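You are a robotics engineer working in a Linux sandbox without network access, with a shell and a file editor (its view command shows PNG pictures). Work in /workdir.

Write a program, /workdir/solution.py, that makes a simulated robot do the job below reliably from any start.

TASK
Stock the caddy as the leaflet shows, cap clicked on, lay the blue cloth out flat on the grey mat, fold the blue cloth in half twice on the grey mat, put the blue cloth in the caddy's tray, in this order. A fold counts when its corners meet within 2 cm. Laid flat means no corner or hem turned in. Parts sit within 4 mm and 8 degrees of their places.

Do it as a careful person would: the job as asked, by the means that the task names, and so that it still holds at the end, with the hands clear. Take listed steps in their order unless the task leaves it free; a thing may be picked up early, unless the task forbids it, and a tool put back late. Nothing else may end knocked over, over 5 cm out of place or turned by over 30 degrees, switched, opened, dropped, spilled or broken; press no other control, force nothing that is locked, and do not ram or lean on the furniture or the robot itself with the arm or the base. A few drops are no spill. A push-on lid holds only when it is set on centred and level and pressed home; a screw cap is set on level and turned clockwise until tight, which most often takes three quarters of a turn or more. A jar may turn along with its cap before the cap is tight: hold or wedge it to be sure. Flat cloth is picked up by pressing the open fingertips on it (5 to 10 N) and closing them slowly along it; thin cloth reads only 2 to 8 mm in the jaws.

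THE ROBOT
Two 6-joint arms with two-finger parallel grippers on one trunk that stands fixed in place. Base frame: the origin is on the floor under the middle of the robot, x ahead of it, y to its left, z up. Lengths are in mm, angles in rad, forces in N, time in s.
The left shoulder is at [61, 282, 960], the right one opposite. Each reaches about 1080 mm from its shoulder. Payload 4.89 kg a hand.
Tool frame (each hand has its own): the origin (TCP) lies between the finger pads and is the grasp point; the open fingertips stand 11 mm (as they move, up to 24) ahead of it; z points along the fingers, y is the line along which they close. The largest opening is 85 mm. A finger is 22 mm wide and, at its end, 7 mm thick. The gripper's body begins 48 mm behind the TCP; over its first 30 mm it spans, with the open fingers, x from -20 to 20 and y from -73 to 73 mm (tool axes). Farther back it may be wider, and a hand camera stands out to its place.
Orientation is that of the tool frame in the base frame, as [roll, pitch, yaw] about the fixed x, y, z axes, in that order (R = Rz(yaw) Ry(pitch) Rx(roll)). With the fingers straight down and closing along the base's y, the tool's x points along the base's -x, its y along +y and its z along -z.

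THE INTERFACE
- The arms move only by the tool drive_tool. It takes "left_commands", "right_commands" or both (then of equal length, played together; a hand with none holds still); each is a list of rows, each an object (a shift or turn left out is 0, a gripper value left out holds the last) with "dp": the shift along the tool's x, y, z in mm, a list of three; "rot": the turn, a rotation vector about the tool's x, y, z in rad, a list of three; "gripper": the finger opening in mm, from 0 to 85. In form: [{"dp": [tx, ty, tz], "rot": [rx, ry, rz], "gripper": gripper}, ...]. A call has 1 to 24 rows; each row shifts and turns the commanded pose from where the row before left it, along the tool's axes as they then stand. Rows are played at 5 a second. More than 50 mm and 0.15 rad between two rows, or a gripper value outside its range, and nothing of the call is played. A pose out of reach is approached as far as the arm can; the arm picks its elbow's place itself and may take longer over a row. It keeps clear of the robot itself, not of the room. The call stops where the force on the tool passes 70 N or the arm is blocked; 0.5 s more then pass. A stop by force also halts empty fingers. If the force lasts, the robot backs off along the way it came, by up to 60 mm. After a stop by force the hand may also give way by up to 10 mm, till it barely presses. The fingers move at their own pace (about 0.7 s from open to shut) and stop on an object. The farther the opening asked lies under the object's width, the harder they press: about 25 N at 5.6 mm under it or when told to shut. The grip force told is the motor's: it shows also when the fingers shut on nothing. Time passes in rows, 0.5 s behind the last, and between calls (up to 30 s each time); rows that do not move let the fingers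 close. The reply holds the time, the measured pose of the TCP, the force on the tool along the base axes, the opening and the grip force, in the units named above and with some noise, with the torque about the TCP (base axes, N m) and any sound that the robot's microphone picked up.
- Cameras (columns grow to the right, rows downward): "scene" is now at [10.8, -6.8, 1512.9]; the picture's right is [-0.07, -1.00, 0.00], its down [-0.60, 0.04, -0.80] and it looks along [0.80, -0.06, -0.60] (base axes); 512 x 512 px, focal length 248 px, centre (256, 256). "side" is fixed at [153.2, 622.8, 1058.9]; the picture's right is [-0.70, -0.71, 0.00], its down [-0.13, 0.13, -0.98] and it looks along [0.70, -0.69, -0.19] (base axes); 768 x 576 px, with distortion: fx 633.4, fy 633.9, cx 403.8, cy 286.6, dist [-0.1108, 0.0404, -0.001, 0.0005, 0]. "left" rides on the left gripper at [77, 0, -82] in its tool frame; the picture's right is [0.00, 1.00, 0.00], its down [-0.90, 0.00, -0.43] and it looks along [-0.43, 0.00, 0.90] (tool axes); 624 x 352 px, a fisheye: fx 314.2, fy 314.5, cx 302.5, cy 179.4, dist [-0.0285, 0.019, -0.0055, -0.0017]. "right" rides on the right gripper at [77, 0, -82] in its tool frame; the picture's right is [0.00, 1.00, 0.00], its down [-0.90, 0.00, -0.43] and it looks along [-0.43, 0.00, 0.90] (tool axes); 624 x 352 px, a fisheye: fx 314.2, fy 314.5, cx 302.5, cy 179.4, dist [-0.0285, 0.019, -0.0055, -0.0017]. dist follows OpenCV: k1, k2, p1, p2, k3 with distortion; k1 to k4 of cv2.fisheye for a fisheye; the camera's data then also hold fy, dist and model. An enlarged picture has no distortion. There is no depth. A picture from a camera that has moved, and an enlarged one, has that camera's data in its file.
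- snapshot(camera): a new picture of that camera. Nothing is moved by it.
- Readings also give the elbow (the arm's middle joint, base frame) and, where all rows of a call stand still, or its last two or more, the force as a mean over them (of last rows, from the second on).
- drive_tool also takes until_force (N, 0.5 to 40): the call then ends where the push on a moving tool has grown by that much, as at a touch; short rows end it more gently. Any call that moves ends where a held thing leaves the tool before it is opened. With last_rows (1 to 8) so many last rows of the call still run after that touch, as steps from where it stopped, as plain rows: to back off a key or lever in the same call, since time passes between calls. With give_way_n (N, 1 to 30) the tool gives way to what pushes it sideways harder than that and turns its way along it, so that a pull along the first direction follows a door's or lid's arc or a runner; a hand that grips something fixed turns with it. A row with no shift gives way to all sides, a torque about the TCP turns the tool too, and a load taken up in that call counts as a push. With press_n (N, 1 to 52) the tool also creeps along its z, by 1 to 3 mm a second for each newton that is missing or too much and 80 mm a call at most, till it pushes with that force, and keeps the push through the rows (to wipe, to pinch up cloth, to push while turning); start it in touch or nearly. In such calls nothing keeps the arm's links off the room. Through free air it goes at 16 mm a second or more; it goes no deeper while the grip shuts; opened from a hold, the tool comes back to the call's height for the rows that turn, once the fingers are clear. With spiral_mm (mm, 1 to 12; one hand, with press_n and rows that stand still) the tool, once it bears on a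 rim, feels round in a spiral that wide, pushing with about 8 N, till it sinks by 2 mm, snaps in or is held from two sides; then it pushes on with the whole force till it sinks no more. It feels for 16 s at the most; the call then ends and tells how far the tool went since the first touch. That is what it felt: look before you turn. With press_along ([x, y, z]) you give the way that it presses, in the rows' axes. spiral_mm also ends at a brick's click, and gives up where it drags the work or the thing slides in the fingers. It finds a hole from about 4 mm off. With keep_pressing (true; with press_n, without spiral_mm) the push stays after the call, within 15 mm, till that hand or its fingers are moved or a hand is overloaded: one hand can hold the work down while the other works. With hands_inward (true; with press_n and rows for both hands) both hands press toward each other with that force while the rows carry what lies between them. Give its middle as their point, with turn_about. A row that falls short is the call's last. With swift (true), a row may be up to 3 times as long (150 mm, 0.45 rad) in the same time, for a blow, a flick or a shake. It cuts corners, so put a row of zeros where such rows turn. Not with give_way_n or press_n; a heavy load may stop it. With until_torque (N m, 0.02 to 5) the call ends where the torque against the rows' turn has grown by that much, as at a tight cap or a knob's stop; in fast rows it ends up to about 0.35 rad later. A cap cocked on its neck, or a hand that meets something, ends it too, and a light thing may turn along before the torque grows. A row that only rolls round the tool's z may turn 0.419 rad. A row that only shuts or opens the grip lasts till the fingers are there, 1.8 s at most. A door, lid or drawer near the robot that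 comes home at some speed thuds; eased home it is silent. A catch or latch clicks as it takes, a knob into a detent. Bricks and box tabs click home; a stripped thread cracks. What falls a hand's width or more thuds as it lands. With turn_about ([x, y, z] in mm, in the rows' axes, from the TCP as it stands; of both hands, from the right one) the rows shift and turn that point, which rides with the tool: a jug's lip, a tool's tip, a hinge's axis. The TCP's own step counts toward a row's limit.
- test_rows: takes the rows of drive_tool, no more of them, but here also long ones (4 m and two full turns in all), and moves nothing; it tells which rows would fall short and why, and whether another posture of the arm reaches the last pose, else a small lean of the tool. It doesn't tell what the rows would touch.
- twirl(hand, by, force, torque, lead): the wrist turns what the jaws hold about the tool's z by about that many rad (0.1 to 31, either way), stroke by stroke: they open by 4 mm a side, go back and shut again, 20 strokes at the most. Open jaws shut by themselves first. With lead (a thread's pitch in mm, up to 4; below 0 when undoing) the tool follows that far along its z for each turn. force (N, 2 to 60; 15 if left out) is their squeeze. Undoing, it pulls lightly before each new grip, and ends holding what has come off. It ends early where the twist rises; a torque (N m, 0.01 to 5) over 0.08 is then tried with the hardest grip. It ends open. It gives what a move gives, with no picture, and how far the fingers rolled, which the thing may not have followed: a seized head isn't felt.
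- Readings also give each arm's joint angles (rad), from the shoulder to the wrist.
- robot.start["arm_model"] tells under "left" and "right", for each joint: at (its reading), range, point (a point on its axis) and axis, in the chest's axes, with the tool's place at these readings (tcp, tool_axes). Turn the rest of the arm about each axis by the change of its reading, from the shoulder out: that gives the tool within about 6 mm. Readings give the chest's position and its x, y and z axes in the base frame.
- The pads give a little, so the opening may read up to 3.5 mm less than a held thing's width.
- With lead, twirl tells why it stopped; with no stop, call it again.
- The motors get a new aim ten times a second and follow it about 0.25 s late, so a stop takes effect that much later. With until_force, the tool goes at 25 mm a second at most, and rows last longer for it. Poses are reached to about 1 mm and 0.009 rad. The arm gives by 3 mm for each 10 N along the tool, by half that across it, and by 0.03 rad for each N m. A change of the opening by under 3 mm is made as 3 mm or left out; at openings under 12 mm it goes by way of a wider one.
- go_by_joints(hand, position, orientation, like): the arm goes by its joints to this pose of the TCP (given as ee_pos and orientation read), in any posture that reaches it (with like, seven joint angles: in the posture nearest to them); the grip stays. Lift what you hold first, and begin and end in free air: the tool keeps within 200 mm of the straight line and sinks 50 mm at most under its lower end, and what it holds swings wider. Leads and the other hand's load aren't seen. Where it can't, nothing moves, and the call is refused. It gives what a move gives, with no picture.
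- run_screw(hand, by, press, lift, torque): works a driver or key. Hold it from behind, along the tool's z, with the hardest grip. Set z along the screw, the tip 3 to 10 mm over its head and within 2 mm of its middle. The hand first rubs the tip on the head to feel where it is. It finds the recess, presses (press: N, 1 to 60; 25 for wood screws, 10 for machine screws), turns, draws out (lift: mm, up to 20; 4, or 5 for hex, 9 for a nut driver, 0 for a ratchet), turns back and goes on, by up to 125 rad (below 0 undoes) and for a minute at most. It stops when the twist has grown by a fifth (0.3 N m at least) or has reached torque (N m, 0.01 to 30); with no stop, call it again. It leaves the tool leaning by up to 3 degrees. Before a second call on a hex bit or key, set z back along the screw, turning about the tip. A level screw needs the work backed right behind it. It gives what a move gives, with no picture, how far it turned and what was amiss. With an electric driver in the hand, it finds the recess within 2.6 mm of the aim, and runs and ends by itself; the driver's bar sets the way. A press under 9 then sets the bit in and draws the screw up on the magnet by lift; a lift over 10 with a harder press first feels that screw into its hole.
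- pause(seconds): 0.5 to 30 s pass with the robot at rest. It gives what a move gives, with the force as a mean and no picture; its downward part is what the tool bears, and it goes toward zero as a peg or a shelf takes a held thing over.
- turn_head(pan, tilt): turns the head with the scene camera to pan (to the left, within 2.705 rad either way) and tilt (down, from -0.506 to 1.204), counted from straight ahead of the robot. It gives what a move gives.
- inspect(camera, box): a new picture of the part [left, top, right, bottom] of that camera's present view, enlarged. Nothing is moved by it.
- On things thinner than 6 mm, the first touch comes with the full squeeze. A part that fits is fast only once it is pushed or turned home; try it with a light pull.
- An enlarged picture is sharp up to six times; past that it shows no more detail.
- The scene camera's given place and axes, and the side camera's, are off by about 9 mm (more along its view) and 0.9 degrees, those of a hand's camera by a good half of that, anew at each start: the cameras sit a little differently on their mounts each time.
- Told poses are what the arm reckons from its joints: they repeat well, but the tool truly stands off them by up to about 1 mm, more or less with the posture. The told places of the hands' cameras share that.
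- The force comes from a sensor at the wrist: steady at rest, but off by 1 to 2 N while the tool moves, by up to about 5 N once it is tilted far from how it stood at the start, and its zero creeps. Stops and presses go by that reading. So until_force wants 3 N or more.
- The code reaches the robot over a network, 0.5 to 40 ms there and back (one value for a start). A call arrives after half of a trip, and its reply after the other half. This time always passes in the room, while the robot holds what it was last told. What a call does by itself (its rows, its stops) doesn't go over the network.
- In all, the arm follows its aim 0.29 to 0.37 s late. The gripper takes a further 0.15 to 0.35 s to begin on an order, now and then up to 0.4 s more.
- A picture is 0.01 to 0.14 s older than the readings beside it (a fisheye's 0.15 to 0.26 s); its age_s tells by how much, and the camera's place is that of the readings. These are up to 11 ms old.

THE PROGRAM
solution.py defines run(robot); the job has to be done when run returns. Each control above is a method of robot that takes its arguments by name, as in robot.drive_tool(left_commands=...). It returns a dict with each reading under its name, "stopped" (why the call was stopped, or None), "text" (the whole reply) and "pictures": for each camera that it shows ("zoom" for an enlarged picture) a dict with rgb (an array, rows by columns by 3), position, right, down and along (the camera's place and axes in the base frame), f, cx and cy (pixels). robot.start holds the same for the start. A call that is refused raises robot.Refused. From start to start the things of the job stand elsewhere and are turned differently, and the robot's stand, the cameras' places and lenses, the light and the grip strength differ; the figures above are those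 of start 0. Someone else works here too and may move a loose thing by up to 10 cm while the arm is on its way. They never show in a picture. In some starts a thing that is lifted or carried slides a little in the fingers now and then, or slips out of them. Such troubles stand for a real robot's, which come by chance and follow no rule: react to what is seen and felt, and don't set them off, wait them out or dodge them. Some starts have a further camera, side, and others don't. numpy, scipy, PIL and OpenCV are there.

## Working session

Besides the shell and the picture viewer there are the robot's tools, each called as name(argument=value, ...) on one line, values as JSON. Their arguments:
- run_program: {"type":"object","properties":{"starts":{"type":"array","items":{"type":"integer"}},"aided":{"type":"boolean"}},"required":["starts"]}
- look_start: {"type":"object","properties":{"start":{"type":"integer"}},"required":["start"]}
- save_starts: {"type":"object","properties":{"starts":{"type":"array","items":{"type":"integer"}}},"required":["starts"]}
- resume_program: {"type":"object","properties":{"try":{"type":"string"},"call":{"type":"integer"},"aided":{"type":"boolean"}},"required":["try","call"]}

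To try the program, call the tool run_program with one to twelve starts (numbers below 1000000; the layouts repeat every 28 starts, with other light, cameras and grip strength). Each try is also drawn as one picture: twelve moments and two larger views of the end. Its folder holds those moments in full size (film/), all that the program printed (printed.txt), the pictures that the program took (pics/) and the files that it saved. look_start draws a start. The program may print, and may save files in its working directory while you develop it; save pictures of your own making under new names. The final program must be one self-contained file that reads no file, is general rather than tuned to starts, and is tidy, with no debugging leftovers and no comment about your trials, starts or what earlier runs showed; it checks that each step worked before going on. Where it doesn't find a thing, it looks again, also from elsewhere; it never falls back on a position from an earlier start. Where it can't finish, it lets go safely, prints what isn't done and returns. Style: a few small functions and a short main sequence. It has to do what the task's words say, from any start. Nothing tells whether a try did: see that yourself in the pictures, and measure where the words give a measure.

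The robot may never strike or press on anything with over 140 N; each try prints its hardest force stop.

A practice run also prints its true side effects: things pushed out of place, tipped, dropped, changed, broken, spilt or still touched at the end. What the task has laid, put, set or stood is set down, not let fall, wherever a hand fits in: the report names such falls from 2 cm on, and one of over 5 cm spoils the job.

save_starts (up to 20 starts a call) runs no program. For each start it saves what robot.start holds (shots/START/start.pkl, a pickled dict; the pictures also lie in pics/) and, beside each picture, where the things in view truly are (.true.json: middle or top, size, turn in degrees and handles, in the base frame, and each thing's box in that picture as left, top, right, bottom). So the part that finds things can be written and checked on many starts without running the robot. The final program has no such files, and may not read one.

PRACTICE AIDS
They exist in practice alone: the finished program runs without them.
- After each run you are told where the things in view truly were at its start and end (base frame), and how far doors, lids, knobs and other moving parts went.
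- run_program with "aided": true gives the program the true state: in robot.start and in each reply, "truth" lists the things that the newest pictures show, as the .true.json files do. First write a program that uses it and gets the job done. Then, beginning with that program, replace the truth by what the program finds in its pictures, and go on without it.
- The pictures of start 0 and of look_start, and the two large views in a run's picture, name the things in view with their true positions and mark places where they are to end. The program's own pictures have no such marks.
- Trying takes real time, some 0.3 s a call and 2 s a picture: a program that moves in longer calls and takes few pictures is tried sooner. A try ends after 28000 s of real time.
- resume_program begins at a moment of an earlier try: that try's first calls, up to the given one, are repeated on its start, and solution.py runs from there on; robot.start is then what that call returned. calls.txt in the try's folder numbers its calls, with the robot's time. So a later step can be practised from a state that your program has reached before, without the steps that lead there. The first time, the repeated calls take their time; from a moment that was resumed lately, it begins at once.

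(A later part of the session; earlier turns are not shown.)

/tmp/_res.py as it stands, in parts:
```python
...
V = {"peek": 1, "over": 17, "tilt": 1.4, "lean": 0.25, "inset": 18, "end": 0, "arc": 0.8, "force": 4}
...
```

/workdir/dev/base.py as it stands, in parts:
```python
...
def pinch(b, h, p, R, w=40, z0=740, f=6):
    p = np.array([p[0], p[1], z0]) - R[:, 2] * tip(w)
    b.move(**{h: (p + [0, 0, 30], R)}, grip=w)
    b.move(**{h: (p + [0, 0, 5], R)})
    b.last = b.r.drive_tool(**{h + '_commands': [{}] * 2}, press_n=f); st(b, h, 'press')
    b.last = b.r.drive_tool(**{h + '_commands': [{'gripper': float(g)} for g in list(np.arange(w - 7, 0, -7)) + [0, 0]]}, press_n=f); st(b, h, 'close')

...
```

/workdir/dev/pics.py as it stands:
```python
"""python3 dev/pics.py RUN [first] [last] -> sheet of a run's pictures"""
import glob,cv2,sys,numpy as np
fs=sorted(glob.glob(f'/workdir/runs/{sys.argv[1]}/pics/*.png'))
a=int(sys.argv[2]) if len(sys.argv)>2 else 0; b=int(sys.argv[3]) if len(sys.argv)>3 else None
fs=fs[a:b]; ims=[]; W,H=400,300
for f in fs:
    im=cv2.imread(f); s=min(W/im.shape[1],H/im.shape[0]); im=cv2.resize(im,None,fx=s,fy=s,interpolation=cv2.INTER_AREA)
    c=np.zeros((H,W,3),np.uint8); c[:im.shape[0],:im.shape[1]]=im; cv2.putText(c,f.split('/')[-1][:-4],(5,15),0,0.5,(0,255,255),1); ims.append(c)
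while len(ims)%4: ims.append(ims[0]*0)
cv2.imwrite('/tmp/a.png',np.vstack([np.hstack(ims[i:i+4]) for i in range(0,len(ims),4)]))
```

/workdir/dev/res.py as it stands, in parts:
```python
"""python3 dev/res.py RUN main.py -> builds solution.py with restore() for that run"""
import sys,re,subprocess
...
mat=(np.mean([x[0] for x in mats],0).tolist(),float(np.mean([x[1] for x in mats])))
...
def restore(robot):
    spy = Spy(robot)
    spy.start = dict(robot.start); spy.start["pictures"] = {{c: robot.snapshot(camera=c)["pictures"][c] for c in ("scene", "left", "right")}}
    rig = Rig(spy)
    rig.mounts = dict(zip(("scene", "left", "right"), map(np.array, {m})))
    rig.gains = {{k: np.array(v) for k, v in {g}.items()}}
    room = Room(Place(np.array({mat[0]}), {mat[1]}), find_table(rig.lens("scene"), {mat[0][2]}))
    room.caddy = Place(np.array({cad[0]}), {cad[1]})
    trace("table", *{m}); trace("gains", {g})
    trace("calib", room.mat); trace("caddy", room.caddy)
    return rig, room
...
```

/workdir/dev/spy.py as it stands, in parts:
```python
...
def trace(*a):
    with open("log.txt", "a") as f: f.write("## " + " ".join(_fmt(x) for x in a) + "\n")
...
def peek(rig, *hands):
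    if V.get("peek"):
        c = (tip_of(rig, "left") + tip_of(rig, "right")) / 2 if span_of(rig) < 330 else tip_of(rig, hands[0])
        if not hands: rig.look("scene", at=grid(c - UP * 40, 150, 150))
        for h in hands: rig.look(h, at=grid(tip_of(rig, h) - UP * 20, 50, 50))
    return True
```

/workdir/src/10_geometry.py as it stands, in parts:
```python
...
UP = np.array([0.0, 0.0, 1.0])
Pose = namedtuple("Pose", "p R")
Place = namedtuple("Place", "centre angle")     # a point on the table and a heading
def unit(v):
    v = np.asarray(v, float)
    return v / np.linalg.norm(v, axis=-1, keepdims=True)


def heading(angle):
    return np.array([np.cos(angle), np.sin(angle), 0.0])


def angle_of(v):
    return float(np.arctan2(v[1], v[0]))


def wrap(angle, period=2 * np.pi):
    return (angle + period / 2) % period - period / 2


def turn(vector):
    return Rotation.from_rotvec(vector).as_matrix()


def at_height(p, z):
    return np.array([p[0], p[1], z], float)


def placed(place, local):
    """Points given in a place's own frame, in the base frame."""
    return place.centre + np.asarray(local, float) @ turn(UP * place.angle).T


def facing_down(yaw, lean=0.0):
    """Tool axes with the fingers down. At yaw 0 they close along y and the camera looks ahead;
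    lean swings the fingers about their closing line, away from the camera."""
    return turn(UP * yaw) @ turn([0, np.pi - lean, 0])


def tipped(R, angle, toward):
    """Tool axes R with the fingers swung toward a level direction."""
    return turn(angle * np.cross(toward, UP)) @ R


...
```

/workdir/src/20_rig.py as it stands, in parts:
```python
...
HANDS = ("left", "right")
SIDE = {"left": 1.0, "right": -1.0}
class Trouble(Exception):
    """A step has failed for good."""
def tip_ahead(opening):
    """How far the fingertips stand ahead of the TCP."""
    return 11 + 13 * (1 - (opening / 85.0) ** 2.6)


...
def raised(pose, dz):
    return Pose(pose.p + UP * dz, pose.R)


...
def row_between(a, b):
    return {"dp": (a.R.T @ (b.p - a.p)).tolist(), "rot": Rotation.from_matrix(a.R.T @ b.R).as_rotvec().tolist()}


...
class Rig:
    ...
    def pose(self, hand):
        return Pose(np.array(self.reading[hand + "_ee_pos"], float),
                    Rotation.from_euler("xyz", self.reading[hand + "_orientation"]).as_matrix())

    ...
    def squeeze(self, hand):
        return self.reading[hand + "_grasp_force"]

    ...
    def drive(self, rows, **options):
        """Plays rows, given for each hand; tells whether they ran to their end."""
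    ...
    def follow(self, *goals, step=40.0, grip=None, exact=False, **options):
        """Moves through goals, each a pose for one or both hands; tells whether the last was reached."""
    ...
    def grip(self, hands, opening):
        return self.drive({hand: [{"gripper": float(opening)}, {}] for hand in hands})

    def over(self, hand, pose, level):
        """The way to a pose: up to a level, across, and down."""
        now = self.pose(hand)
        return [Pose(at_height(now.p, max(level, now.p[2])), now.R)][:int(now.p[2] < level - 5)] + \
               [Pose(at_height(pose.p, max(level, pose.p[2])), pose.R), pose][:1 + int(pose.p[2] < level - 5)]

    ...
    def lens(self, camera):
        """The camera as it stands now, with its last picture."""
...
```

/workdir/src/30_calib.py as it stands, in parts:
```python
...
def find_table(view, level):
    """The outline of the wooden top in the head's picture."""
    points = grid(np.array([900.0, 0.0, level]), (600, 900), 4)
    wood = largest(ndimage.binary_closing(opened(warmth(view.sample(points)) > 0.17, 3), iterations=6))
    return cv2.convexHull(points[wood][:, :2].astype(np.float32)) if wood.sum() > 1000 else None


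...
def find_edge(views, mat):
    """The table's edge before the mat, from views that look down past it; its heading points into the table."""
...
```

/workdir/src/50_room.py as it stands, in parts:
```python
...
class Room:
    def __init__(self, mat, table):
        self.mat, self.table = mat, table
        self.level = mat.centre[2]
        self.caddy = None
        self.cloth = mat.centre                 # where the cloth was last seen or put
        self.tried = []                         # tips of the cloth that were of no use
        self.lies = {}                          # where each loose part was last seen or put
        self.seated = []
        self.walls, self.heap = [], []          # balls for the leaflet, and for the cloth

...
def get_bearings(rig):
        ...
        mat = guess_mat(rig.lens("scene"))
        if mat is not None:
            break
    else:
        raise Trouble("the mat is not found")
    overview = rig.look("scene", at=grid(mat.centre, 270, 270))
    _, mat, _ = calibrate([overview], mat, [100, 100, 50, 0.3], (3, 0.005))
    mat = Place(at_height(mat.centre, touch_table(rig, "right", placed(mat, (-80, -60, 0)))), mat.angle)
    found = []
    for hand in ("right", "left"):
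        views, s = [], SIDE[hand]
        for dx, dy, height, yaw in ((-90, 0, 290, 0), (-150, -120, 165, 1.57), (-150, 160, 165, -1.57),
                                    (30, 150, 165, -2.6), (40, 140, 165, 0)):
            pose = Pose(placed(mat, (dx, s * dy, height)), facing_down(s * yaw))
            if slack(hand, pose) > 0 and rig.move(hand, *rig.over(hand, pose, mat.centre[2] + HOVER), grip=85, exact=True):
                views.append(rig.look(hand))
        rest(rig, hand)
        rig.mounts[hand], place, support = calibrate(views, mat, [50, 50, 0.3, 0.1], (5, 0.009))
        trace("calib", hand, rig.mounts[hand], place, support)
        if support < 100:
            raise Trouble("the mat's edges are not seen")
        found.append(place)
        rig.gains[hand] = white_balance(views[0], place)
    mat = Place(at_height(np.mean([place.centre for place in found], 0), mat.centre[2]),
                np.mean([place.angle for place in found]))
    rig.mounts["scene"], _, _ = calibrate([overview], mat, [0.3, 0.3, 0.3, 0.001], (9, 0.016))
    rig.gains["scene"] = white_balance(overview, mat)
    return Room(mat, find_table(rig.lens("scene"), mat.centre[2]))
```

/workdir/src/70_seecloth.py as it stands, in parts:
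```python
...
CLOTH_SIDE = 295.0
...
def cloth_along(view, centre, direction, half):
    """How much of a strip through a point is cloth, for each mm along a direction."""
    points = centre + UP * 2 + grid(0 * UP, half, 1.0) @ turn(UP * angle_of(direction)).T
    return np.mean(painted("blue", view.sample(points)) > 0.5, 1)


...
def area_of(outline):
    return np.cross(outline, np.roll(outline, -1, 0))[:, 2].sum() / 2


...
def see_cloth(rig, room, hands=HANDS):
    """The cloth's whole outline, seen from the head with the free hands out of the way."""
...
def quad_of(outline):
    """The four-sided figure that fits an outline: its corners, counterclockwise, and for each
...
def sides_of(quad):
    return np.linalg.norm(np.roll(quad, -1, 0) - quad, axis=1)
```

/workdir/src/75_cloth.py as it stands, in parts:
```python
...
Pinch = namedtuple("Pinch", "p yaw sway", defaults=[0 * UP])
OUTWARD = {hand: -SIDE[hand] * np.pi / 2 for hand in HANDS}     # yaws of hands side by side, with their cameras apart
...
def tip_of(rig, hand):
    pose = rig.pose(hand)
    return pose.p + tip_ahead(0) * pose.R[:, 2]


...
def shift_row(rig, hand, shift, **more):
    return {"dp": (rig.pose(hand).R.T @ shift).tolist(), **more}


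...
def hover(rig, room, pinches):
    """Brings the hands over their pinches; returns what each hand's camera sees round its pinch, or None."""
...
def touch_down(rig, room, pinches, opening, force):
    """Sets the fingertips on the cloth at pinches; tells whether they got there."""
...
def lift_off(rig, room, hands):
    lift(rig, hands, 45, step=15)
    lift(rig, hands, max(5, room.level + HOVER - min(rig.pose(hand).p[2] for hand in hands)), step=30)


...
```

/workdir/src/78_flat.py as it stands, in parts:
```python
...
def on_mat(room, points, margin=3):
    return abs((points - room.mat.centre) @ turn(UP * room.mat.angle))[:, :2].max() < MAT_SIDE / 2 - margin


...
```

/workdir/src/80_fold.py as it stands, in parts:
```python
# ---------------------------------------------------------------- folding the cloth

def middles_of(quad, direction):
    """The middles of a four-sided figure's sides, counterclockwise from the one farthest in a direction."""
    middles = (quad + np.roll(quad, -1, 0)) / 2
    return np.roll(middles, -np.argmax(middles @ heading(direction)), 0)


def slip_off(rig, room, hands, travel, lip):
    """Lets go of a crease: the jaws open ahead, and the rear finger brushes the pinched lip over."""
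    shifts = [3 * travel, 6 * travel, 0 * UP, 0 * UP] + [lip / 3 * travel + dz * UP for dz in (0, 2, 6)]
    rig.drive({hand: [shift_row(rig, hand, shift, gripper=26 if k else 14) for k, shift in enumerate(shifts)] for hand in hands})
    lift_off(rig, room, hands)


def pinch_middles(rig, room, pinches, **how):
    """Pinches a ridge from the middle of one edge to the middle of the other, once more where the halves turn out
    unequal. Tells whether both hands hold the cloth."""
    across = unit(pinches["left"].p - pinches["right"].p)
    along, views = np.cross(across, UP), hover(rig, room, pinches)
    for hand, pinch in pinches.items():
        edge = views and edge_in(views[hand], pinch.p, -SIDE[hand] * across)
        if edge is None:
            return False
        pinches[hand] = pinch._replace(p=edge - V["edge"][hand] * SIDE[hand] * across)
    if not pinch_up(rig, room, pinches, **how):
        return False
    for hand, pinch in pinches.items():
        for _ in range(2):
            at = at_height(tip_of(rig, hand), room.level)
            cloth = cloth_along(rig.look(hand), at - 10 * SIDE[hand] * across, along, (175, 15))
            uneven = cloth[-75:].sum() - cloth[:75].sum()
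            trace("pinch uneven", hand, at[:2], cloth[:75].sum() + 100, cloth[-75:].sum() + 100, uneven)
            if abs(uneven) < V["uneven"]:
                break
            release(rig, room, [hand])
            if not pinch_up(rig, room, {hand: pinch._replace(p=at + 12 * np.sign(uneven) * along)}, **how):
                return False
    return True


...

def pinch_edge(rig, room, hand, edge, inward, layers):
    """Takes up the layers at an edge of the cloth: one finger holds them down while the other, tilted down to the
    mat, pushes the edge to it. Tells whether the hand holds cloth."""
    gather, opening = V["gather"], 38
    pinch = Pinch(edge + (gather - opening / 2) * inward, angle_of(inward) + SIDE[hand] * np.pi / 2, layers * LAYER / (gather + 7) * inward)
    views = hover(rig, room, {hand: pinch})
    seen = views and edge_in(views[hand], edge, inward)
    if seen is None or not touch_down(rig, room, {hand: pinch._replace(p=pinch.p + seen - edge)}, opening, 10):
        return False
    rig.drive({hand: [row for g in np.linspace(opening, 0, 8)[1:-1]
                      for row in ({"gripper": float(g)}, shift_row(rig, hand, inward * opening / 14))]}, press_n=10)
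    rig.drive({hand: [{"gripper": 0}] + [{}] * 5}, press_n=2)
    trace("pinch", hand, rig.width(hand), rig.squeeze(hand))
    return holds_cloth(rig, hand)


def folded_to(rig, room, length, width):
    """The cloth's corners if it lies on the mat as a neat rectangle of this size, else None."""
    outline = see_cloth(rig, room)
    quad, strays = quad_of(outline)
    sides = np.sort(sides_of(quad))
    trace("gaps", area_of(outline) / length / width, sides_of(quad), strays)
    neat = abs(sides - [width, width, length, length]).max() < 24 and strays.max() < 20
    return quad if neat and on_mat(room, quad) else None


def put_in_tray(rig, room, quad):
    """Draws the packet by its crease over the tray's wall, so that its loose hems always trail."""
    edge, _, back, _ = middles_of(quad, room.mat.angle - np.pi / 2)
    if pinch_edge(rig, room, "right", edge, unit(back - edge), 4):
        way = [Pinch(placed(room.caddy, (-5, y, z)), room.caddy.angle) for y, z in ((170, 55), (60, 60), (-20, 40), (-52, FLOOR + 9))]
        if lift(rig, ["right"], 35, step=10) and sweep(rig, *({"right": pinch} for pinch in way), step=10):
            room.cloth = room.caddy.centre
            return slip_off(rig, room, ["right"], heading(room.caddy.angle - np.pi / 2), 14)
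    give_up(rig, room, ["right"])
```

```bash
cd /workdir; mkdir -p dev/old063; cp src/*.py dev/old063/; python3 - <<'EOF'
import re
s=open('src/80_fold.py').read()
head='''# ---------------------------------------------------------------- folding the cloth

OVERHANG = 23.0                                 # of the hem that is to be gripped, past the table's edge


def ordered(quad, direction):
    """Corners as far left, near left, near right and far right, looking in a direction."""
    return np.roll(quad, -np.argmax(quad @ heading(direction + np.pi / 4)), 0)


def axes_of(quad):
    """The directions ahead and to the left of ordered corners."""
    ahead = unit(quad[0] - quad[1] + quad[3] - quad[2])
    return ahead, np.cross(UP, ahead)


def is_strip(quad):
    return sides_of(quad).min() < 0.75 * CLOTH_SIDE


def past_edge(room, p):
    """How far a point lies in from the table's edge."""
    return (p - room.edge.centre) @ heading(room.edge.angle)


def slide(rig, room, pinches, start, end, swing, opening=0):
    """Presses the fingertips on the cloth and slides it, so that a point goes from a start to an end, turning it."""
    views = hover(rig, room, pinches)
    if views and all(cloth_along(views[hand], pinch.p, heading(pinch.yaw), (12, 12)).min() > 0.9 for hand, pinch in pinches.items()) \\
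            and touch_down(rig, room, pinches, opening, V["force"]):
        now = {hand: rig.pose(hand) for hand in pinches}
        turns = [(t, turn(UP * swing * t)) for t in np.linspace(0, 1, 4 + int(6 * abs(swing)))[1:]]
        rig.follow(*({hand: Pose(start + t * (end - start) + R @ (pose.p - start), R @ pose.R) for hand, pose in now.items()}
                     for t, R in turns), step=16, press_n=V["force"])
        room.cloth = end + turn(UP * swing) @ (room.cloth - start)
    lift_off(rig, room, list(pinches))


def slide_to_edge(rig, room, quad, length):
    """Slides the cloth till its near hem hangs a little over the table's edge."""
    ahead, left = axes_of(quad)
    near, far, angle = quad[1:3].mean(0), quad[::3].mean(0), angle_of(ahead)
    if is_strip(quad):
        pinches = {"left": Pinch(near + 46 * ahead, angle, 0.25 * ahead), "right": Pinch(far - 40 * ahead, angle + 2.37)}
    else:
        pinches = {hand: Pinch(corner + 44 * ahead - 35 * SIDE[hand] * left, OUTWARD[hand] + angle) for hand, corner in zip(HANDS, quad[1:3])}
    end = placed(room.mat, (0, 15, 0))
    end = end - heading(room.edge.angle) * (past_edge(room, end) + OVERHANG)
    slide(rig, room, pinches, far - length * ahead, end, wrap(room.edge.angle - angle_of(quad[1] - quad[2]) + np.pi / 2))


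def hem_pose(hand, tip, ahead, tilt, lean, opening=0):
    """A hand's pose with its jaws across a hem, the fingers swung ahead by a tilt and inward by a lean."""
    R = tipped(facing_down(OUTWARD[hand] + angle_of(ahead), lean), tilt, ahead)
    return Pose(tip - tip_ahead(opening) * R[:, 2], R)


def grip_hem(rig, tips, ahead, lean):
    """Takes the overhanging hem by its faces, with one finger of each hand under it; tells whether both hold it."""
    at = {hand: hem_pose(hand, tip, ahead, V["tilt"], lean, 56) for hand, tip in tips.items()}
    before = {hand: Pose(pose.p - 28 * pose.R[:, 2], pose.R) for hand, pose in at.items()}
    above = {hand: raised(pose, 140) for hand, pose in before.items()}
    if rig.follow(above, before, grip=56, exact=True) and rig.follow(at, step=12, exact=True):
        peek(rig, "left", "right")
        openings = (56, 44, 32, 20, 8, 0, 0, 0)
        rig.drive({hand: [{"gripper": float(b), "dp": [0, 0, tip_ahead(a) - tip_ahead(b)]} for a, b in zip(openings, openings[1:])]
                   for hand in HANDS})
        trace("pinch", {hand: (rig.width(hand), rig.squeeze(hand), tip_of(rig, hand)) for hand in HANDS})
        peek(rig, "left", "right")
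        if all(rig.width(hand) > V["thin"] for hand in HANDS):
            return True
    rig.grip(HANDS, 56)
    rig.follow(before, above)
    return False


def slip_off(rig, room, hands, travel, lip):
    """Lets go of an edge: the jaws open ahead, and the rear finger brushes the held lip over."""
    shifts = [3 * travel, 6 * travel, 0 * UP, 0 * UP] + [lip / 3 * travel + dz * UP for dz in (0, 2, 6)]
    rig.drive({hand: [shift_row(rig, hand, shift, gripper=26 if k else 14) for k, shift in enumerate(shifts)] for hand in hands})
    lift_off(rig, room, hands)


def turn_over(rig, room, quad, length):
    """Carries the overhanging hem over like a page, each corner onto the far one; tells whether the hands got hold of it."""
    (ahead, left), strip = axes_of(quad), is_strip(quad)
    ends = {hand: corner - V["in"] * SIDE[hand] * left for hand, corner in zip(HANDS, quad[::3])}
    starts = {hand: corner - V["in"] * SIDE[hand] * left for hand, corner in zip(HANDS, quad[1:3])}
    tips = {hand: p - (past_edge(room, p) + 5) * ahead + 3 * UP for hand, p in starts.items()}
    lips = {hand: length - np.linalg.norm(ends[hand] - tips[hand]) for hand in HANDS}
    trace("pinch lip", lips, quad[:, :2].ravel())
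    lean = 0.25 * strip
    if not grip_hem(rig, tips, ahead, lean):
        return False
    ways = {hand: at_height(ends[hand] - tips[hand], 0) - (lips[hand] - V["end"][int(strip)]) * ahead for hand in HANDS}
    arc = [{hand: hem_pose(hand, tips[hand] + (1 - np.cos(np.pi * t)) / 2 * way + (0.4 * np.sin(np.pi * t) * (way @ ahead) + V["land"] * t) * UP,
                           ahead, V["tilt"] * max(0, 1 - 1.6 * t), lean) for hand, way in ways.items()} for t in np.linspace(0, 1, 13)[1:]]
    rig.follow(*arc, step=14)
    peek(rig, "left", "right")
    room.cloth = quad[::3].mean(0) - length / 4 * ahead
    slip_off(rig, room, HANDS, ahead, 15)
    return True


def fold(rig, room, quad):
    """Folds the cloth in half; returns its corners, or None if it has not come out neatly."""
    length, width = sides_of(quad)[::2].mean(), sides_of(quad)[1::2].mean()
    for _ in range(4):
        overhangs = length - past_edge(room, quad[::3])
        trace("pinch overhang", overhangs, length)
        if abs(overhangs - OVERHANG).max() > 7 or not on_mat(room, quad[::3]) or abs(wrap(angle_of(axes_of(quad)[0]) - room.edge.angle)) > 0.15:
            slide_to_edge(rig, room, quad, length)
        elif turn_over(rig, room, quad, length):
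            return lies_as(rig, room, length / 2, width)
        quad = lies_as(rig, room, length, width)
        if quad is None:
            return None


def lies_as(rig, room, length, width):
    """The cloth's ordered corners if it lies as a neat rectangle of this size, else None."""
    outline = see_cloth(rig, room)
    quad, strays = quad_of(outline)
    quad = ordered(quad, room.edge.angle)
    trace("gaps", area_of(outline) / length / width, sides_of(quad), strays)
    neat = abs(sides_of(quad) - [length, width] * 2).max() < 24 and strays.max() < 20
    return quad if neat else None


'''
i=s.index('def pinch_edge'); j=s.index('def folded_to'); k=s.index('def put_in_tray')
tail=s[k:].replace('''    edge, _, back, _ = middles_of(quad, room.mat.angle - np.pi / 2)
''','''    edge, back = quad[2:].mean(0), quad[:2].mean(0)
''')
open('src/80_fold.py','w').write(head+s[i:j]+tail)

s=open('src/50_room.py').read()
s=s.replace('''    def __init__(self, mat, table):
        self.mat, self.table = mat, table
''','''    def __init__(self, mat, table, edge):
        self.mat, self.table, self.edge = mat, table, edge
''')
s=s.replace('''    found = []
    for hand in ("right", "left"):''','''    found, seen = [], []
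    for hand in ("right", "left"):''')
s=s.replace('''        found.append(place)
''','''        found.append(place)
        seen += views
''')
s=s.replace('''    return Room(mat, find_table(rig.lens("scene"), mat.centre[2]))''','''    table, edge = find_table(rig.lens("scene"), mat.centre[2]), find_edge(seen, mat)
    trace("edge", edge)
    if table is None or edge is None:
        raise Trouble("the table's edge is not seen")
    return Room(mat, table, edge)''')
open('src/50_room.py','w').write(s)
s=open('dev/res.py').read()
s=s.replace('''{mat[0][2]}))
''','''{mat[0][2]}), None)
    room.edge = Place(placed(room.mat, (-215, 0, 0)), room.mat.angle)
''')
open('dev/res.py','w').write(s)
EOF
grep -n "gaps\|state\|iron\|pinch uneven" runs/048_start16/log.txt | cut -c1-150; grep -n -B6 "pinch edge" runs/048_start16/log.txt | head -24 | cut -c1-170; cat dev/tc.py; cat dev/cl.py
```

```text
53:## state 0.233 [150.13 127.6  106.16 249.4 ] [24.4  31.94  8.93 15.13]
93:## state 0.916 [276.38 291.71 275.37 289.99] [10.77 10.77  6.59  8.58]
136:## state 0.985 [291.25 292.28 292.71 294.84] [1.49 5.69 4.   3.34]
154:## pinch uneven left [781.56 104.95] 133.032 133.000 -0.032
156:## pinch uneven right [ 777.04 -157.3 ] 131.613 132.065 0.452
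172:## gaps 1.072 [153.66 299.47 155.53 301.99] [1.74 2.48 2.71 4.88]
232:## gaps 1.083 [154.21 150.05 156.7  151.05] [3.31 9.66 2.27 9.37]
135-92 None inspe camera=scene box=[188, 232, 309, 307]
136-## state 0.985 [291.25 292.28 292.71 294.84] [1.49 5.69 4.   3.34]
137-93 195.2 drive left=16 right=16 l[778.9, 103.4, 834.5] F[0.8, 0.2, 0.5] w70.4 g0.3 r[773.1, -156.0, 833.4] F[0.4, 0.5, 0.1] w70.4 g0.0
138-94 196.1 drive left=1 right=1 l[778.9, 103.3, 834.6] F[0.5, 0.0, 0.5] w70.4 g0.1 r[773.0, -156.0, 833.5] F[0.5, 0.8, 0.2] w70.4 g0.2
139-95 None inspe camera=left box=[208, 78, 401, 242]
140-96 None inspe camera=right box=[190, 77, 381, 241]
141:## pinch edge [780.64 120.67] -0.500
142:## pinch edge [ 775.41 -172.85] -0.500
--
170-113 246.0 drive right=15 r[600.4, -480.2, 1101.8] F[-0.1, 0.2, 0.4] w25.9 g0.0
171-114 None inspe camera=scene box=[192, 237, 318, 319]
172-## gaps 1.072 [153.66 299.47 155.53 301.99] [1.74 2.48 2.71 4.88]
173-115 250.4 drive left=18 l[716.3, -179.5, 833.5] F[0.0, -0.3, 0.2] w70.7 g0.0
174-116 251.3 drive left=1 l[716.4, -179.4, 833.7] F[0.2, -0.4, 0.2] w70.7 g0.0
175-117 None inspe camera=left box=[192, 71, 392, 234]
176:## pinch edge [ 718.82 -189.74] 0.735
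--
198-130 278.8 drive left=3 l[719.3, -174.1, 807.5] F[0.7, 0.6, 0.5] w33.9 g0.1
199-      T blue cloth [[733.0, -43.0, 743.0], [[672.0, -192.0, 744.0], [663.0, -184.0, 741.0], [666.0, 106.0, 741.0], [663.0, 97.0, 745.0]], 0.5, 755.0]
200-131 280.1 drive left=3 l[718.4, -173.9, 891.9] F[0.1, -0.1, -0.1] w33.9 g0.1
201-132 281.6 drive left=4 l[716.2, -181.3, 835.8] F[0.6, -0.4, 1.0] w70.1 g0.1
202-133 282.5 drive left=1 l[716.3, -181.1, 836.0] F[0.5, -0.4, 0.8] w70.1 g0.0
203-134 None inspe camera=left box=[193, 71, 391, 233]
204:## pinch edge [ 718.82 -189.74] 4.441
"""true corners through a run"""
import sys,numpy as np
for run in sys.argv[1:]:
    n=0
    for l in open(f'/workdir/runs/{run}/log.txt'):
        if l[0].isdigit(): n=l.split()[0]
        elif l.startswith('      T blue'):
            T=eval(l[l.index('[['):]); c=np.array(T[1]).astype(int); d=np.linalg.norm((c[:,None]-c)[...,:2],axis=-1).max()
            print(n,' '.join('(%d %d %d)'%tuple(p) for p in c),'top',int(T[3]),'max %.0f'%d)
        elif l.startswith('## pinch') or l.startswith('## gaps') or l.startswith('## tray'): print('  ',l[3:].strip())
"""cloth digest of logs: python3 dev/cl.py run... ; prints traces with the true corner gaps"""
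import sys,re,itertools
import numpy as np
for run in sys.argv[1:]:
    print('==',run); T=None; n=0
    for l in open(f'/workdir/runs/{run}/log.txt'):
        if l.startswith('      T blue'): T=eval(l[l.index('[['):])
        elif l[0].isdigit():
            n=l.split()[0]
            if 'short by' in l or 'blocked' in l or 'left the tool' in l: print('  ',n,l[l.index('!!'):][:150].strip())
        elif re.match(r'## (quad|state|pinch|stretch|kite|gaps|flat|iron|tray)',l):
            s=''
            if T and re.match(r'## (quad|state|gaps|flat|tray)',l):
                c=np.array(T[1]); s=' | true '+str([int(np.linalg.norm(c[i]-c[j])) for i,j in ((0,1),(1,2),(2,3),(3,0),(0,2),(1,3))])+f' open {T[2]} top {T[3]-740:.0f}'
            print(n,re.sub(r'(\d)\.\d+',r'\1',l[3:].strip())[:130] if l[3:7] in('quad','stre','kite') else l[3:].strip()[:130],s)
```

```bash
cd /workdir; python3 - <<'EOF'
s=open('src/80_fold.py').read()
i=s.index('def fold(rig'); j=s.index('def pinch_edge')
s=s[:i]+'''def lies_as(rig, room, length, width):
    """The cloth's corners, ordered along its length, if it lies as a neat rectangle of this size; else None."""
    outline = see_cloth(rig, room)
    quad, strays = quad_of(outline)
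    trace("gaps", area_of(outline) / length / width, sides_of(ordered(quad, room.edge.angle)), strays)
    for direction in (room.edge.angle, room.edge.angle - np.pi / 2):
        if abs(sides_of(ordered(quad, direction)) - [length, width] * 2).max() < 24 and strays.max() < 20:
            return ordered(quad, direction)
    return None


def fold(rig, room, quad, width):
    """Folds the cloth across its length; returns its corners, or None if it has not come out neatly."""
    for _ in range(5):
        trace("pinch overhang", CLOTH_SIDE - past_edge(room, quad[::3]))
        if abs(CLOTH_SIDE - OVERHANG - past_edge(room, quad[::3])).max() > 7 or not on_mat(room, quad[::3]):
            slide_to_edge(rig, room, quad)
        elif turn_over(rig, room, quad):
            return lies_as(rig, room, width, CLOTH_SIDE / 2)
        quad = lies_as(rig, room, CLOTH_SIDE, width)
        if quad is None:
            break
    return None


'''+s[j:]
s=s.replace('def slide_to_edge(rig, room, quad, length)','def slide_to_edge(rig, room, quad)').replace('far - length * ahead, end','far - CLOTH_SIDE * ahead, end')
s=s.replace('def turn_over(rig, room, quad, length)','def turn_over(rig, room, quad)').replace('lips = {hand: length -','lips = {hand: CLOTH_SIDE -').replace('- length / 4 * ahead','- CLOTH_SIDE / 4 * ahead')
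s=s.replace('wrap(room.edge.angle - angle_of(quad[1] - quad[2]) + np.pi / 2))','wrap(room.edge.angle - angle))')
open('src/80_fold.py','w').write(s)
EOF
cat > /tmp/g4.py <<'EOF'
V = {"peek": 1, "tilt": 1.25, "in": 18, "end": (-12, -12), "land": 9, "force": 4, "thin": 0.4, "gather": 29}
def run(robot):
    rig, room = restore(robot)
    room.cloth = placed(room.mat, (-38, 34, 0))
    quad = lies_as(rig, room, CLOTH_SIDE, CLOTH_SIDE)
    quad = fold(rig, room, quad, CLOTH_SIDE)
    quad = fold(rig, room, quad, CLOTH_SIDE / 2)
EOF
python3 dev/res.py 048_start16 /tmp/g4.py; sed -n 88,94p runs/048_start16/calls.txt | cut -c1-150
```

```text
1743 solution.py
88 182.2 s drive_tool
89 183.7 s drive_tool
90 187.4 s drive_tool
91 191.1 s drive_tool
92 191.1 s inspect
93 195.2 s drive_tool
94 196.1 s drive_tool
```

resume_program(try="048_start16", call=91, aided=true)

```text
start 16: the program ran to its end; ended at 368 s after 98 calls; force stops 0; side effects: none; picture: runs/064_start16/film.png
truly, at the start (base frame, mm): screen cleaner middle [837.0, 293.0, 786.0], turned -98.0 degrees; dust blower middle [898.0, 281.0, 796.0], turned -104.0 degrees; lens brush middle [944.0, 192.0, 787.0], turned -86.0 degrees; swab tube middle [871.0, 369.0, 781.0], turned -53.0 degrees; sprayer cap middle [862.0, 179.0, 753.0], turned -121.0 degrees; blue cloth middle [756.0, 256.0, 757.0], its own corners [[801.0, 354.0, 741.0], [755.0, 279.0, 741.0], [644.0, 172.0, 741.0], [820.0, 243.0, 741.0]], 21% lying open; grey mat top [825.0, -50.0, 740.0], turned -90.0 degrees; caddy's tray top [775.0, -372.0, 744.0], turned -90.0 degrees; screen care caddy middle [800.0, -372.0, 753.0], turned -90.0 degrees
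truly, at the end (base frame, mm): screen cleaner middle [837.0, 293.0, 786.0], turned -98.0 degrees; dust blower middle [898.0, 281.0, 796.0], turned -104.0 degrees; lens brush middle [944.0, 192.0, 787.0], turned -86.0 degrees; swab tube middle [871.0, 369.0, 781.0], turned -53.0 degrees; sprayer cap middle [862.0, 179.0, 753.0], turned -121.0 degrees; blue cloth middle [817.0, -35.0, 745.0], its own corners [[880.0, 36.0, 742.0], [875.0, 37.0, 741.0], [881.0, 31.0, 760.0], [897.0, 28.0, 752.0]], 27% lying open; grey mat top [825.0, -50.0, 740.0], turned -90.0 degrees; caddy's tray top [775.0, -372.0, 744.0], turned -90.0 degrees; screen care caddy middle [800.0, -372.0, 753.0], turned -90.0 degrees
```

```bash
cd /workdir; python3 dev/tc.py 064_start16; grep '!!' runs/064_start16/log.txt | cut -c1-220; python3 dev/pics.py 064_start16 3
```

```text
   gaps 0.984 [292.86 294.84 291.09 292.21] [1.45 5.82 4.05 3.04]
   pinch overhang [-21.03 -15.22]
10 (589 -182 735) (884 -176 741) (888 110 746) (596 111 741) top 749 max 418
11 (589 -182 735) (883 -176 741) (888 110 746) (596 110 741) top 749 max 418
   gaps 1.000 [294.77 293.04 298.41 294.29] [2.82 5.72 3.15 3.78]
   pinch overhang [15.72 24.04]
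23 (589 -182 739) (883 -176 741) (888 110 746) (596 110 741) top 749 max 418
24 (586 -183 738) (881 -176 741) (886 110 746) (594 109 740) top 749 max 419
25 (589 -183 730) (881 -176 741) (886 110 746) (594 110 740) top 749 max 417
   gaps 1.004 [295.87 292.98 300.19 294.71] [3.59 5.41 3.04 3.9 ]
   pinch overhang [18.07 26.19]
   pinch lip {'left': np.float64(12.973890127157517), 'right': np.float64(21.25085868882519)} [ 887.88  112.42  592.02  110.54  579.28 -182.17  879.47 -182.17]
36 (589 -183 749) (881 -176 741) (886 110 746) (595 109 748) top 749 max 417
   pinch {'left': (1.6, 42.7, array([605.87,  92.58, 744.12])), 'right': (1.6, 42.4, array([ 606.36, -163.52,  743.08]))}
39 (785 -183 851) (881 -176 741) (885 109 746) (798 111 850) top 851 max 309
40 (845 -183 771) (890 -175 741) (884 109 746) (863 111 764) top 771 max 295
43 (881 -179 769) (891 -176 741) (884 109 746) (878 111 747) top 769 max 290
44 (890 -181 743) (891 -176 741) (884 109 746) (878 111 747) top 758 max 292
   gaps 1.003 [148.72 300.19 146.33 295.1 ] [ 4.58 12.91  7.58  4.23]
   pinch overhang [ 14.93 161.08]
56 (890 -181 743) (891 -176 741) (884 109 746) (877 111 748) top 758 max 292
57 (881 36 743) (876 37 741) (593 38 739) (592 29 744) top 759 max 289
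58 (881 37 743) (875 38 741) (590 38 737) (590 29 739) top 758 max 291
   gaps 1.012 [296.99 143.69 311.64 146.53] [2.06 6.7  9.5  3.11]
   pinch overhang [21.74 10.88]
70 (881 37 743) (875 38 741) (590 38 740) (589 28 742) top 758 max 292
71 (876 36 743) (870 37 741) (595 39 721) (592 30 724) top 759 max 284
72 (876 36 743) (870 37 741) (596 39 720) (593 30 723) top 759 max 283
   gaps 1.013 [301.26 144.62 305.92 146.36] [4.62 5.41 9.52 3.49]
   pinch overhang [26.9 17.5]
   pinch lip {'left': np.float64(21.908517493510544), 'right': np.float64(12.454808830614013)} [ 878.99   37.56  577.72   37.58  582.32 -106.96  888.23 -108.51]
83 (876 36 743) (870 37 741) (604 37 742) (600 27 743) top 759 max 276
   pinch {'left': (5.1, 9.3, array([605.57,  19.04, 743.17])), 'right': (2.4, 28.0, array([605.83, -88.9 , 743.87]))}
86 (875 36 743) (870 37 741) (783 38 833) (784 28 838) top 857 max 92
87 (880 36 744) (875 37 741) (843 38 753) (844 28 759) top 775 max 37
90 (880 36 743) (875 37 741) (864 19 778) (871 8 780) top 780 max 29
91 (880 36 742) (875 37 741) (881 31 760) (897 28 752) top 760 max 24
   gaps 1.091 [160.55 151.85 157.44 148.55] [3.78 8.31 7.7  5.09]
```

View /tmp/a.png

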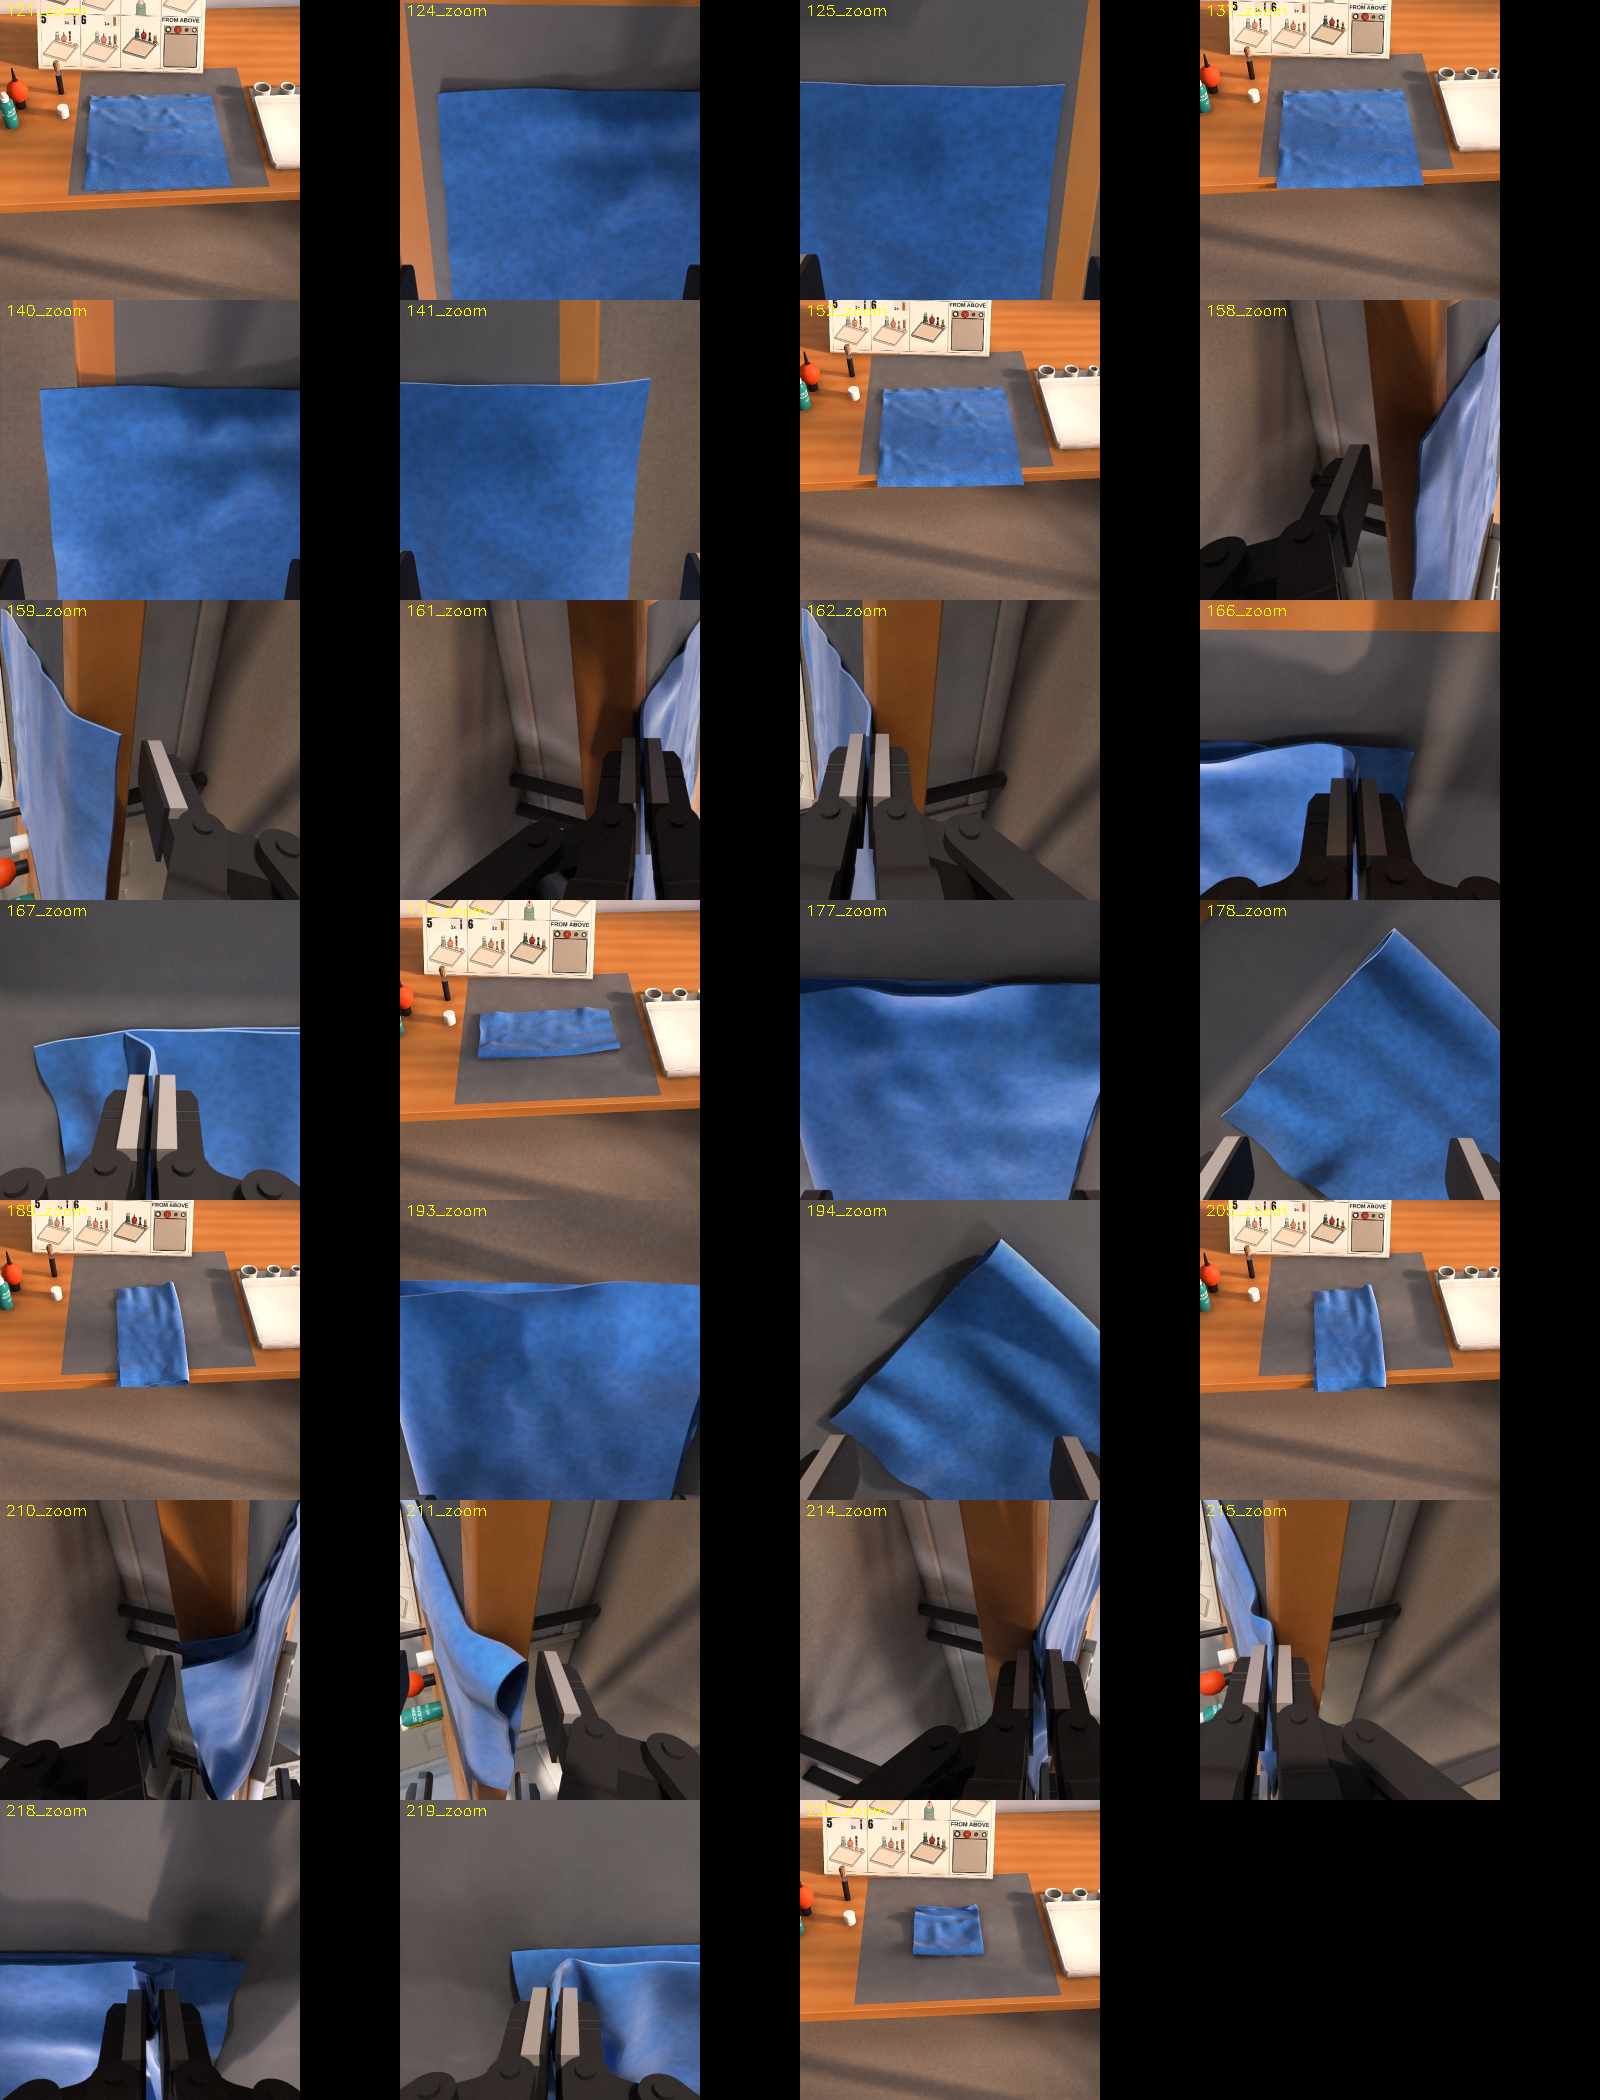

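```bash
cd /workdir; python3 - <<'EOF'
s=open('src/80_fold.py').read()
i=s.index('def slide_to_edge'); j=s.index('def lies_as')
s=s[:i]+'''def slide_to_edge(rig, room, quad):
    """Slides the cloth till its near hem hangs a little over the table's edge."""
    ahead, left = axes_of(quad)
    near, far, angle = quad[1:3].mean(0), quad[::3].mean(0), angle_of(ahead)
    if past_edge(room, near) < 0:
        near = near + ((quad[0] - near) @ ahead - CLOTH_SIDE) * ahead
    if is_strip(quad):
        pinches = {"left": Pinch(near + 46 * ahead, angle, 0.25 * ahead), "right": Pinch(far - 40 * ahead, angle + 2.37)}
    else:
        pinches = {hand: Pinch(corner + 44 * ahead - 35 * SIDE[hand] * left, OUTWARD[hand] + angle) for hand, corner in zip(HANDS, quad[1:3])}
    end = placed(room.mat, (0, 15, 0))
    end = end - heading(room.edge.angle) * (past_edge(room, end) + OVERHANG)
    slide(rig, room, pinches, near, end, wrap(room.edge.angle + np.pi / 2 - angle_of(quad[1] - quad[2]) if not is_strip(quad) else room.edge.angle - angle))


def hem_pose(hand, tip, ahead, tilt, lean, opening=0):
    """A hand's pose with its jaws across a hem, the fingers swung ahead by a tilt and inward by a lean.
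    The rear fingertip stands as far ahead with any opening."""
    R = tipped(facing_down(OUTWARD[hand] + angle_of(ahead), lean), tilt, ahead)
    return Pose(tip + opening / 2 * np.cos(tilt) * ahead - tip_ahead(opening) * R[:, 2], R)


def work_jaws(rig, tips, ahead, tilt, lean, openings):
    """Takes the jaws through openings, the hands following a row behind so that the rear fingertips keep their places."""
    rows = {}
    for hand, tip in tips.items():
        poses = [hem_pose(hand, tip, ahead, tilt, lean, opening) for opening in (*openings, openings[-1], openings[-1])]
        rows[hand] = [{**row_between(a, b), "gripper": float(opening)}
                      for a, b, opening in zip(poses, poses[1:], (*openings[1:], openings[-1], openings[-1]))] + [{}] * 2
    rig.drive(rows)


def grip_hem(rig, tips, ahead, lean):
    """Takes the overhanging hem by its faces, with one finger of each hand under it; tells whether both hold it."""
    at = {hand: hem_pose(hand, tip, ahead, V["tilt"], lean, 68) for hand, tip in tips.items()}
    before = {hand: Pose(pose.p - 28 * ahead, pose.R) for hand, pose in at.items()}
    above = {hand: raised(pose, 140) for hand, pose in before.items()}
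    if rig.follow(above, before, grip=68, exact=True) and rig.follow(at, step=12, exact=True):
        peek(rig, "left", "right")
        work_jaws(rig, tips, ahead, V["tilt"], lean, (68, 56, 44, 32, 20, 8, 0))
        trace("pinch", {hand: (rig.width(hand), rig.squeeze(hand), tip_of(rig, hand)) for hand in HANDS})
        peek(rig, "left", "right")
        if all(rig.width(hand) > V["thin"] for hand in HANDS):
            return True
    rig.grip(HANDS, 68)
    rig.follow(before, above)
    return False


def slip_off(rig, room, hands, travel, lip):
    """Lets go of an edge: the jaws open ahead, and the rear finger brushes the held lip over."""
    shifts = [3 * travel, 6 * travel, 0 * UP, 0 * UP] + [lip / 3 * travel + dz * UP for dz in (0, 2, 6)]
    rig.drive({hand: [shift_row(rig, hand, shift, gripper=26 if k else 14) for k, shift in enumerate(shifts)] for hand in hands})
    lift_off(rig, room, hands)


def turn_over(rig, room, quad):
    """Carries the overhanging hem over like a page, each corner onto the far one; tells whether the hands got hold of it."""
    (ahead, left), strip = axes_of(quad), is_strip(quad)
    lean, tips, ways = 0.25 * strip, {}, {}
    for hand, near, far in zip(HANDS, quad[1:3], quad[::3]):
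        near = near - (past_edge(room, near) + 4.5) * ahead
        tips[hand] = near - V["in"] * SIDE[hand] * left + 3 * UP
        ways[hand] = far - near - (CLOTH_SIDE - (far - near) @ ahead - V["end"][int(strip)]) * ahead + V["land"][int(strip)] * UP
        trace("pinch lip", CLOTH_SIDE - (far - near) @ ahead, near[:2], far[:2], (tips[hand] + ways[hand])[:2])
    if strip:
        ways["right"] = ways["left"]
    if not grip_hem(rig, tips, ahead, lean):
        return False
    rig.follow(*({hand: hem_pose(hand, tips[hand] + (1 - np.cos(np.pi * t)) / 2 * way + V["arc"] * np.sin(np.pi * t) * (way @ ahead) * UP,
                                 ahead, V["tilt"] * max(0, 1 - 1.6 * t), lean) for hand, way in ways.items()}
                 for t in np.linspace(0, 1, 13)[1:]), step=14)
    peek(rig, "left", "right")
    room.cloth = quad[::3].mean(0) - CLOTH_SIDE / 4 * ahead
    work_jaws(rig, {hand: tips[hand] + ways[hand] for hand in HANDS}, ahead, 0, lean, (0, 12, 24, 36, 48))
    peek(rig, "left", "right")
    lift_off(rig, room, HANDS)
    return True


'''+s[j:]
s=s.replace("OVERHANG = 23.0","OVERHANG = 21.0")
s=s.replace("if abs(CLOTH_SIDE - OVERHANG - past_edge(room, quad[::3])).max() > 7 or not on_mat(room, quad[::3]):",
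 "if abs(CLOTH_SIDE - OVERHANG - past_edge(room, quad[0])) > 10 or past_edge(room, quad[1:3]).max() > -8 or not on_mat(room, quad[::3]):")
open('src/80_fold.py','w').write(s)
EOF
sed -i 's/^V = .*/V = {"peek": 1, "tilt": 1.25, "in": 18, "end": (-8, -8), "land": (2, 7), "force": 4, "thin": 0.9, "gather": 29, "arc": 0.36}/' /tmp/g4.py
python3 dev/res.py 048_start16 /tmp/g4.py
```

```text
1757 solution.py
```

resume_program(try="048_start16", call=91, aided=true)

```text
start 16: the program ran to its end; ended at 312 s after 74 calls; force stops 0; side effects: none; picture: runs/065_start16/film.png
truly, at the start (base frame, mm): screen cleaner middle [837.0, 293.0, 786.0], turned -98.0 degrees; dust blower middle [898.0, 281.0, 796.0], turned -104.0 degrees; lens brush middle [944.0, 192.0, 787.0], turned -86.0 degrees; swab tube middle [871.0, 369.0, 781.0], turned -53.0 degrees; sprayer cap middle [862.0, 179.0, 753.0], turned -121.0 degrees; blue cloth middle [756.0, 256.0, 757.0], its own corners [[801.0, 354.0, 741.0], [755.0, 279.0, 741.0], [644.0, 172.0, 741.0], [820.0, 243.0, 741.0]], 21% lying open; grey mat top [825.0, -50.0, 740.0], turned -90.0 degrees; caddy's tray top [775.0, -372.0, 744.0], turned -90.0 degrees; screen care caddy middle [800.0, -372.0, 753.0], turned -90.0 degrees
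truly, at the end (base frame, mm): screen cleaner middle [837.0, 293.0, 786.0], turned -98.0 degrees; dust blower middle [898.0, 281.0, 796.0], turned -104.0 degrees; lens brush middle [944.0, 192.0, 787.0], turned -86.0 degrees; swab tube middle [871.0, 369.0, 781.0], turned -53.0 degrees; sprayer cap middle [862.0, 179.0, 753.0], turned -121.0 degrees; blue cloth middle [817.0, -35.0, 744.0], its own corners [[888.0, 34.0, 742.0], [882.0, 36.0, 741.0], [888.0, 39.0, 746.0], [889.0, 35.0, 745.0]], 26% lying open; grey mat top [825.0, -50.0, 740.0], turned -90.0 degrees; caddy's tray top [775.0, -372.0, 744.0], turned -90.0 degrees; screen care caddy middle [800.0, -372.0, 753.0], turned -90.0 degrees
```

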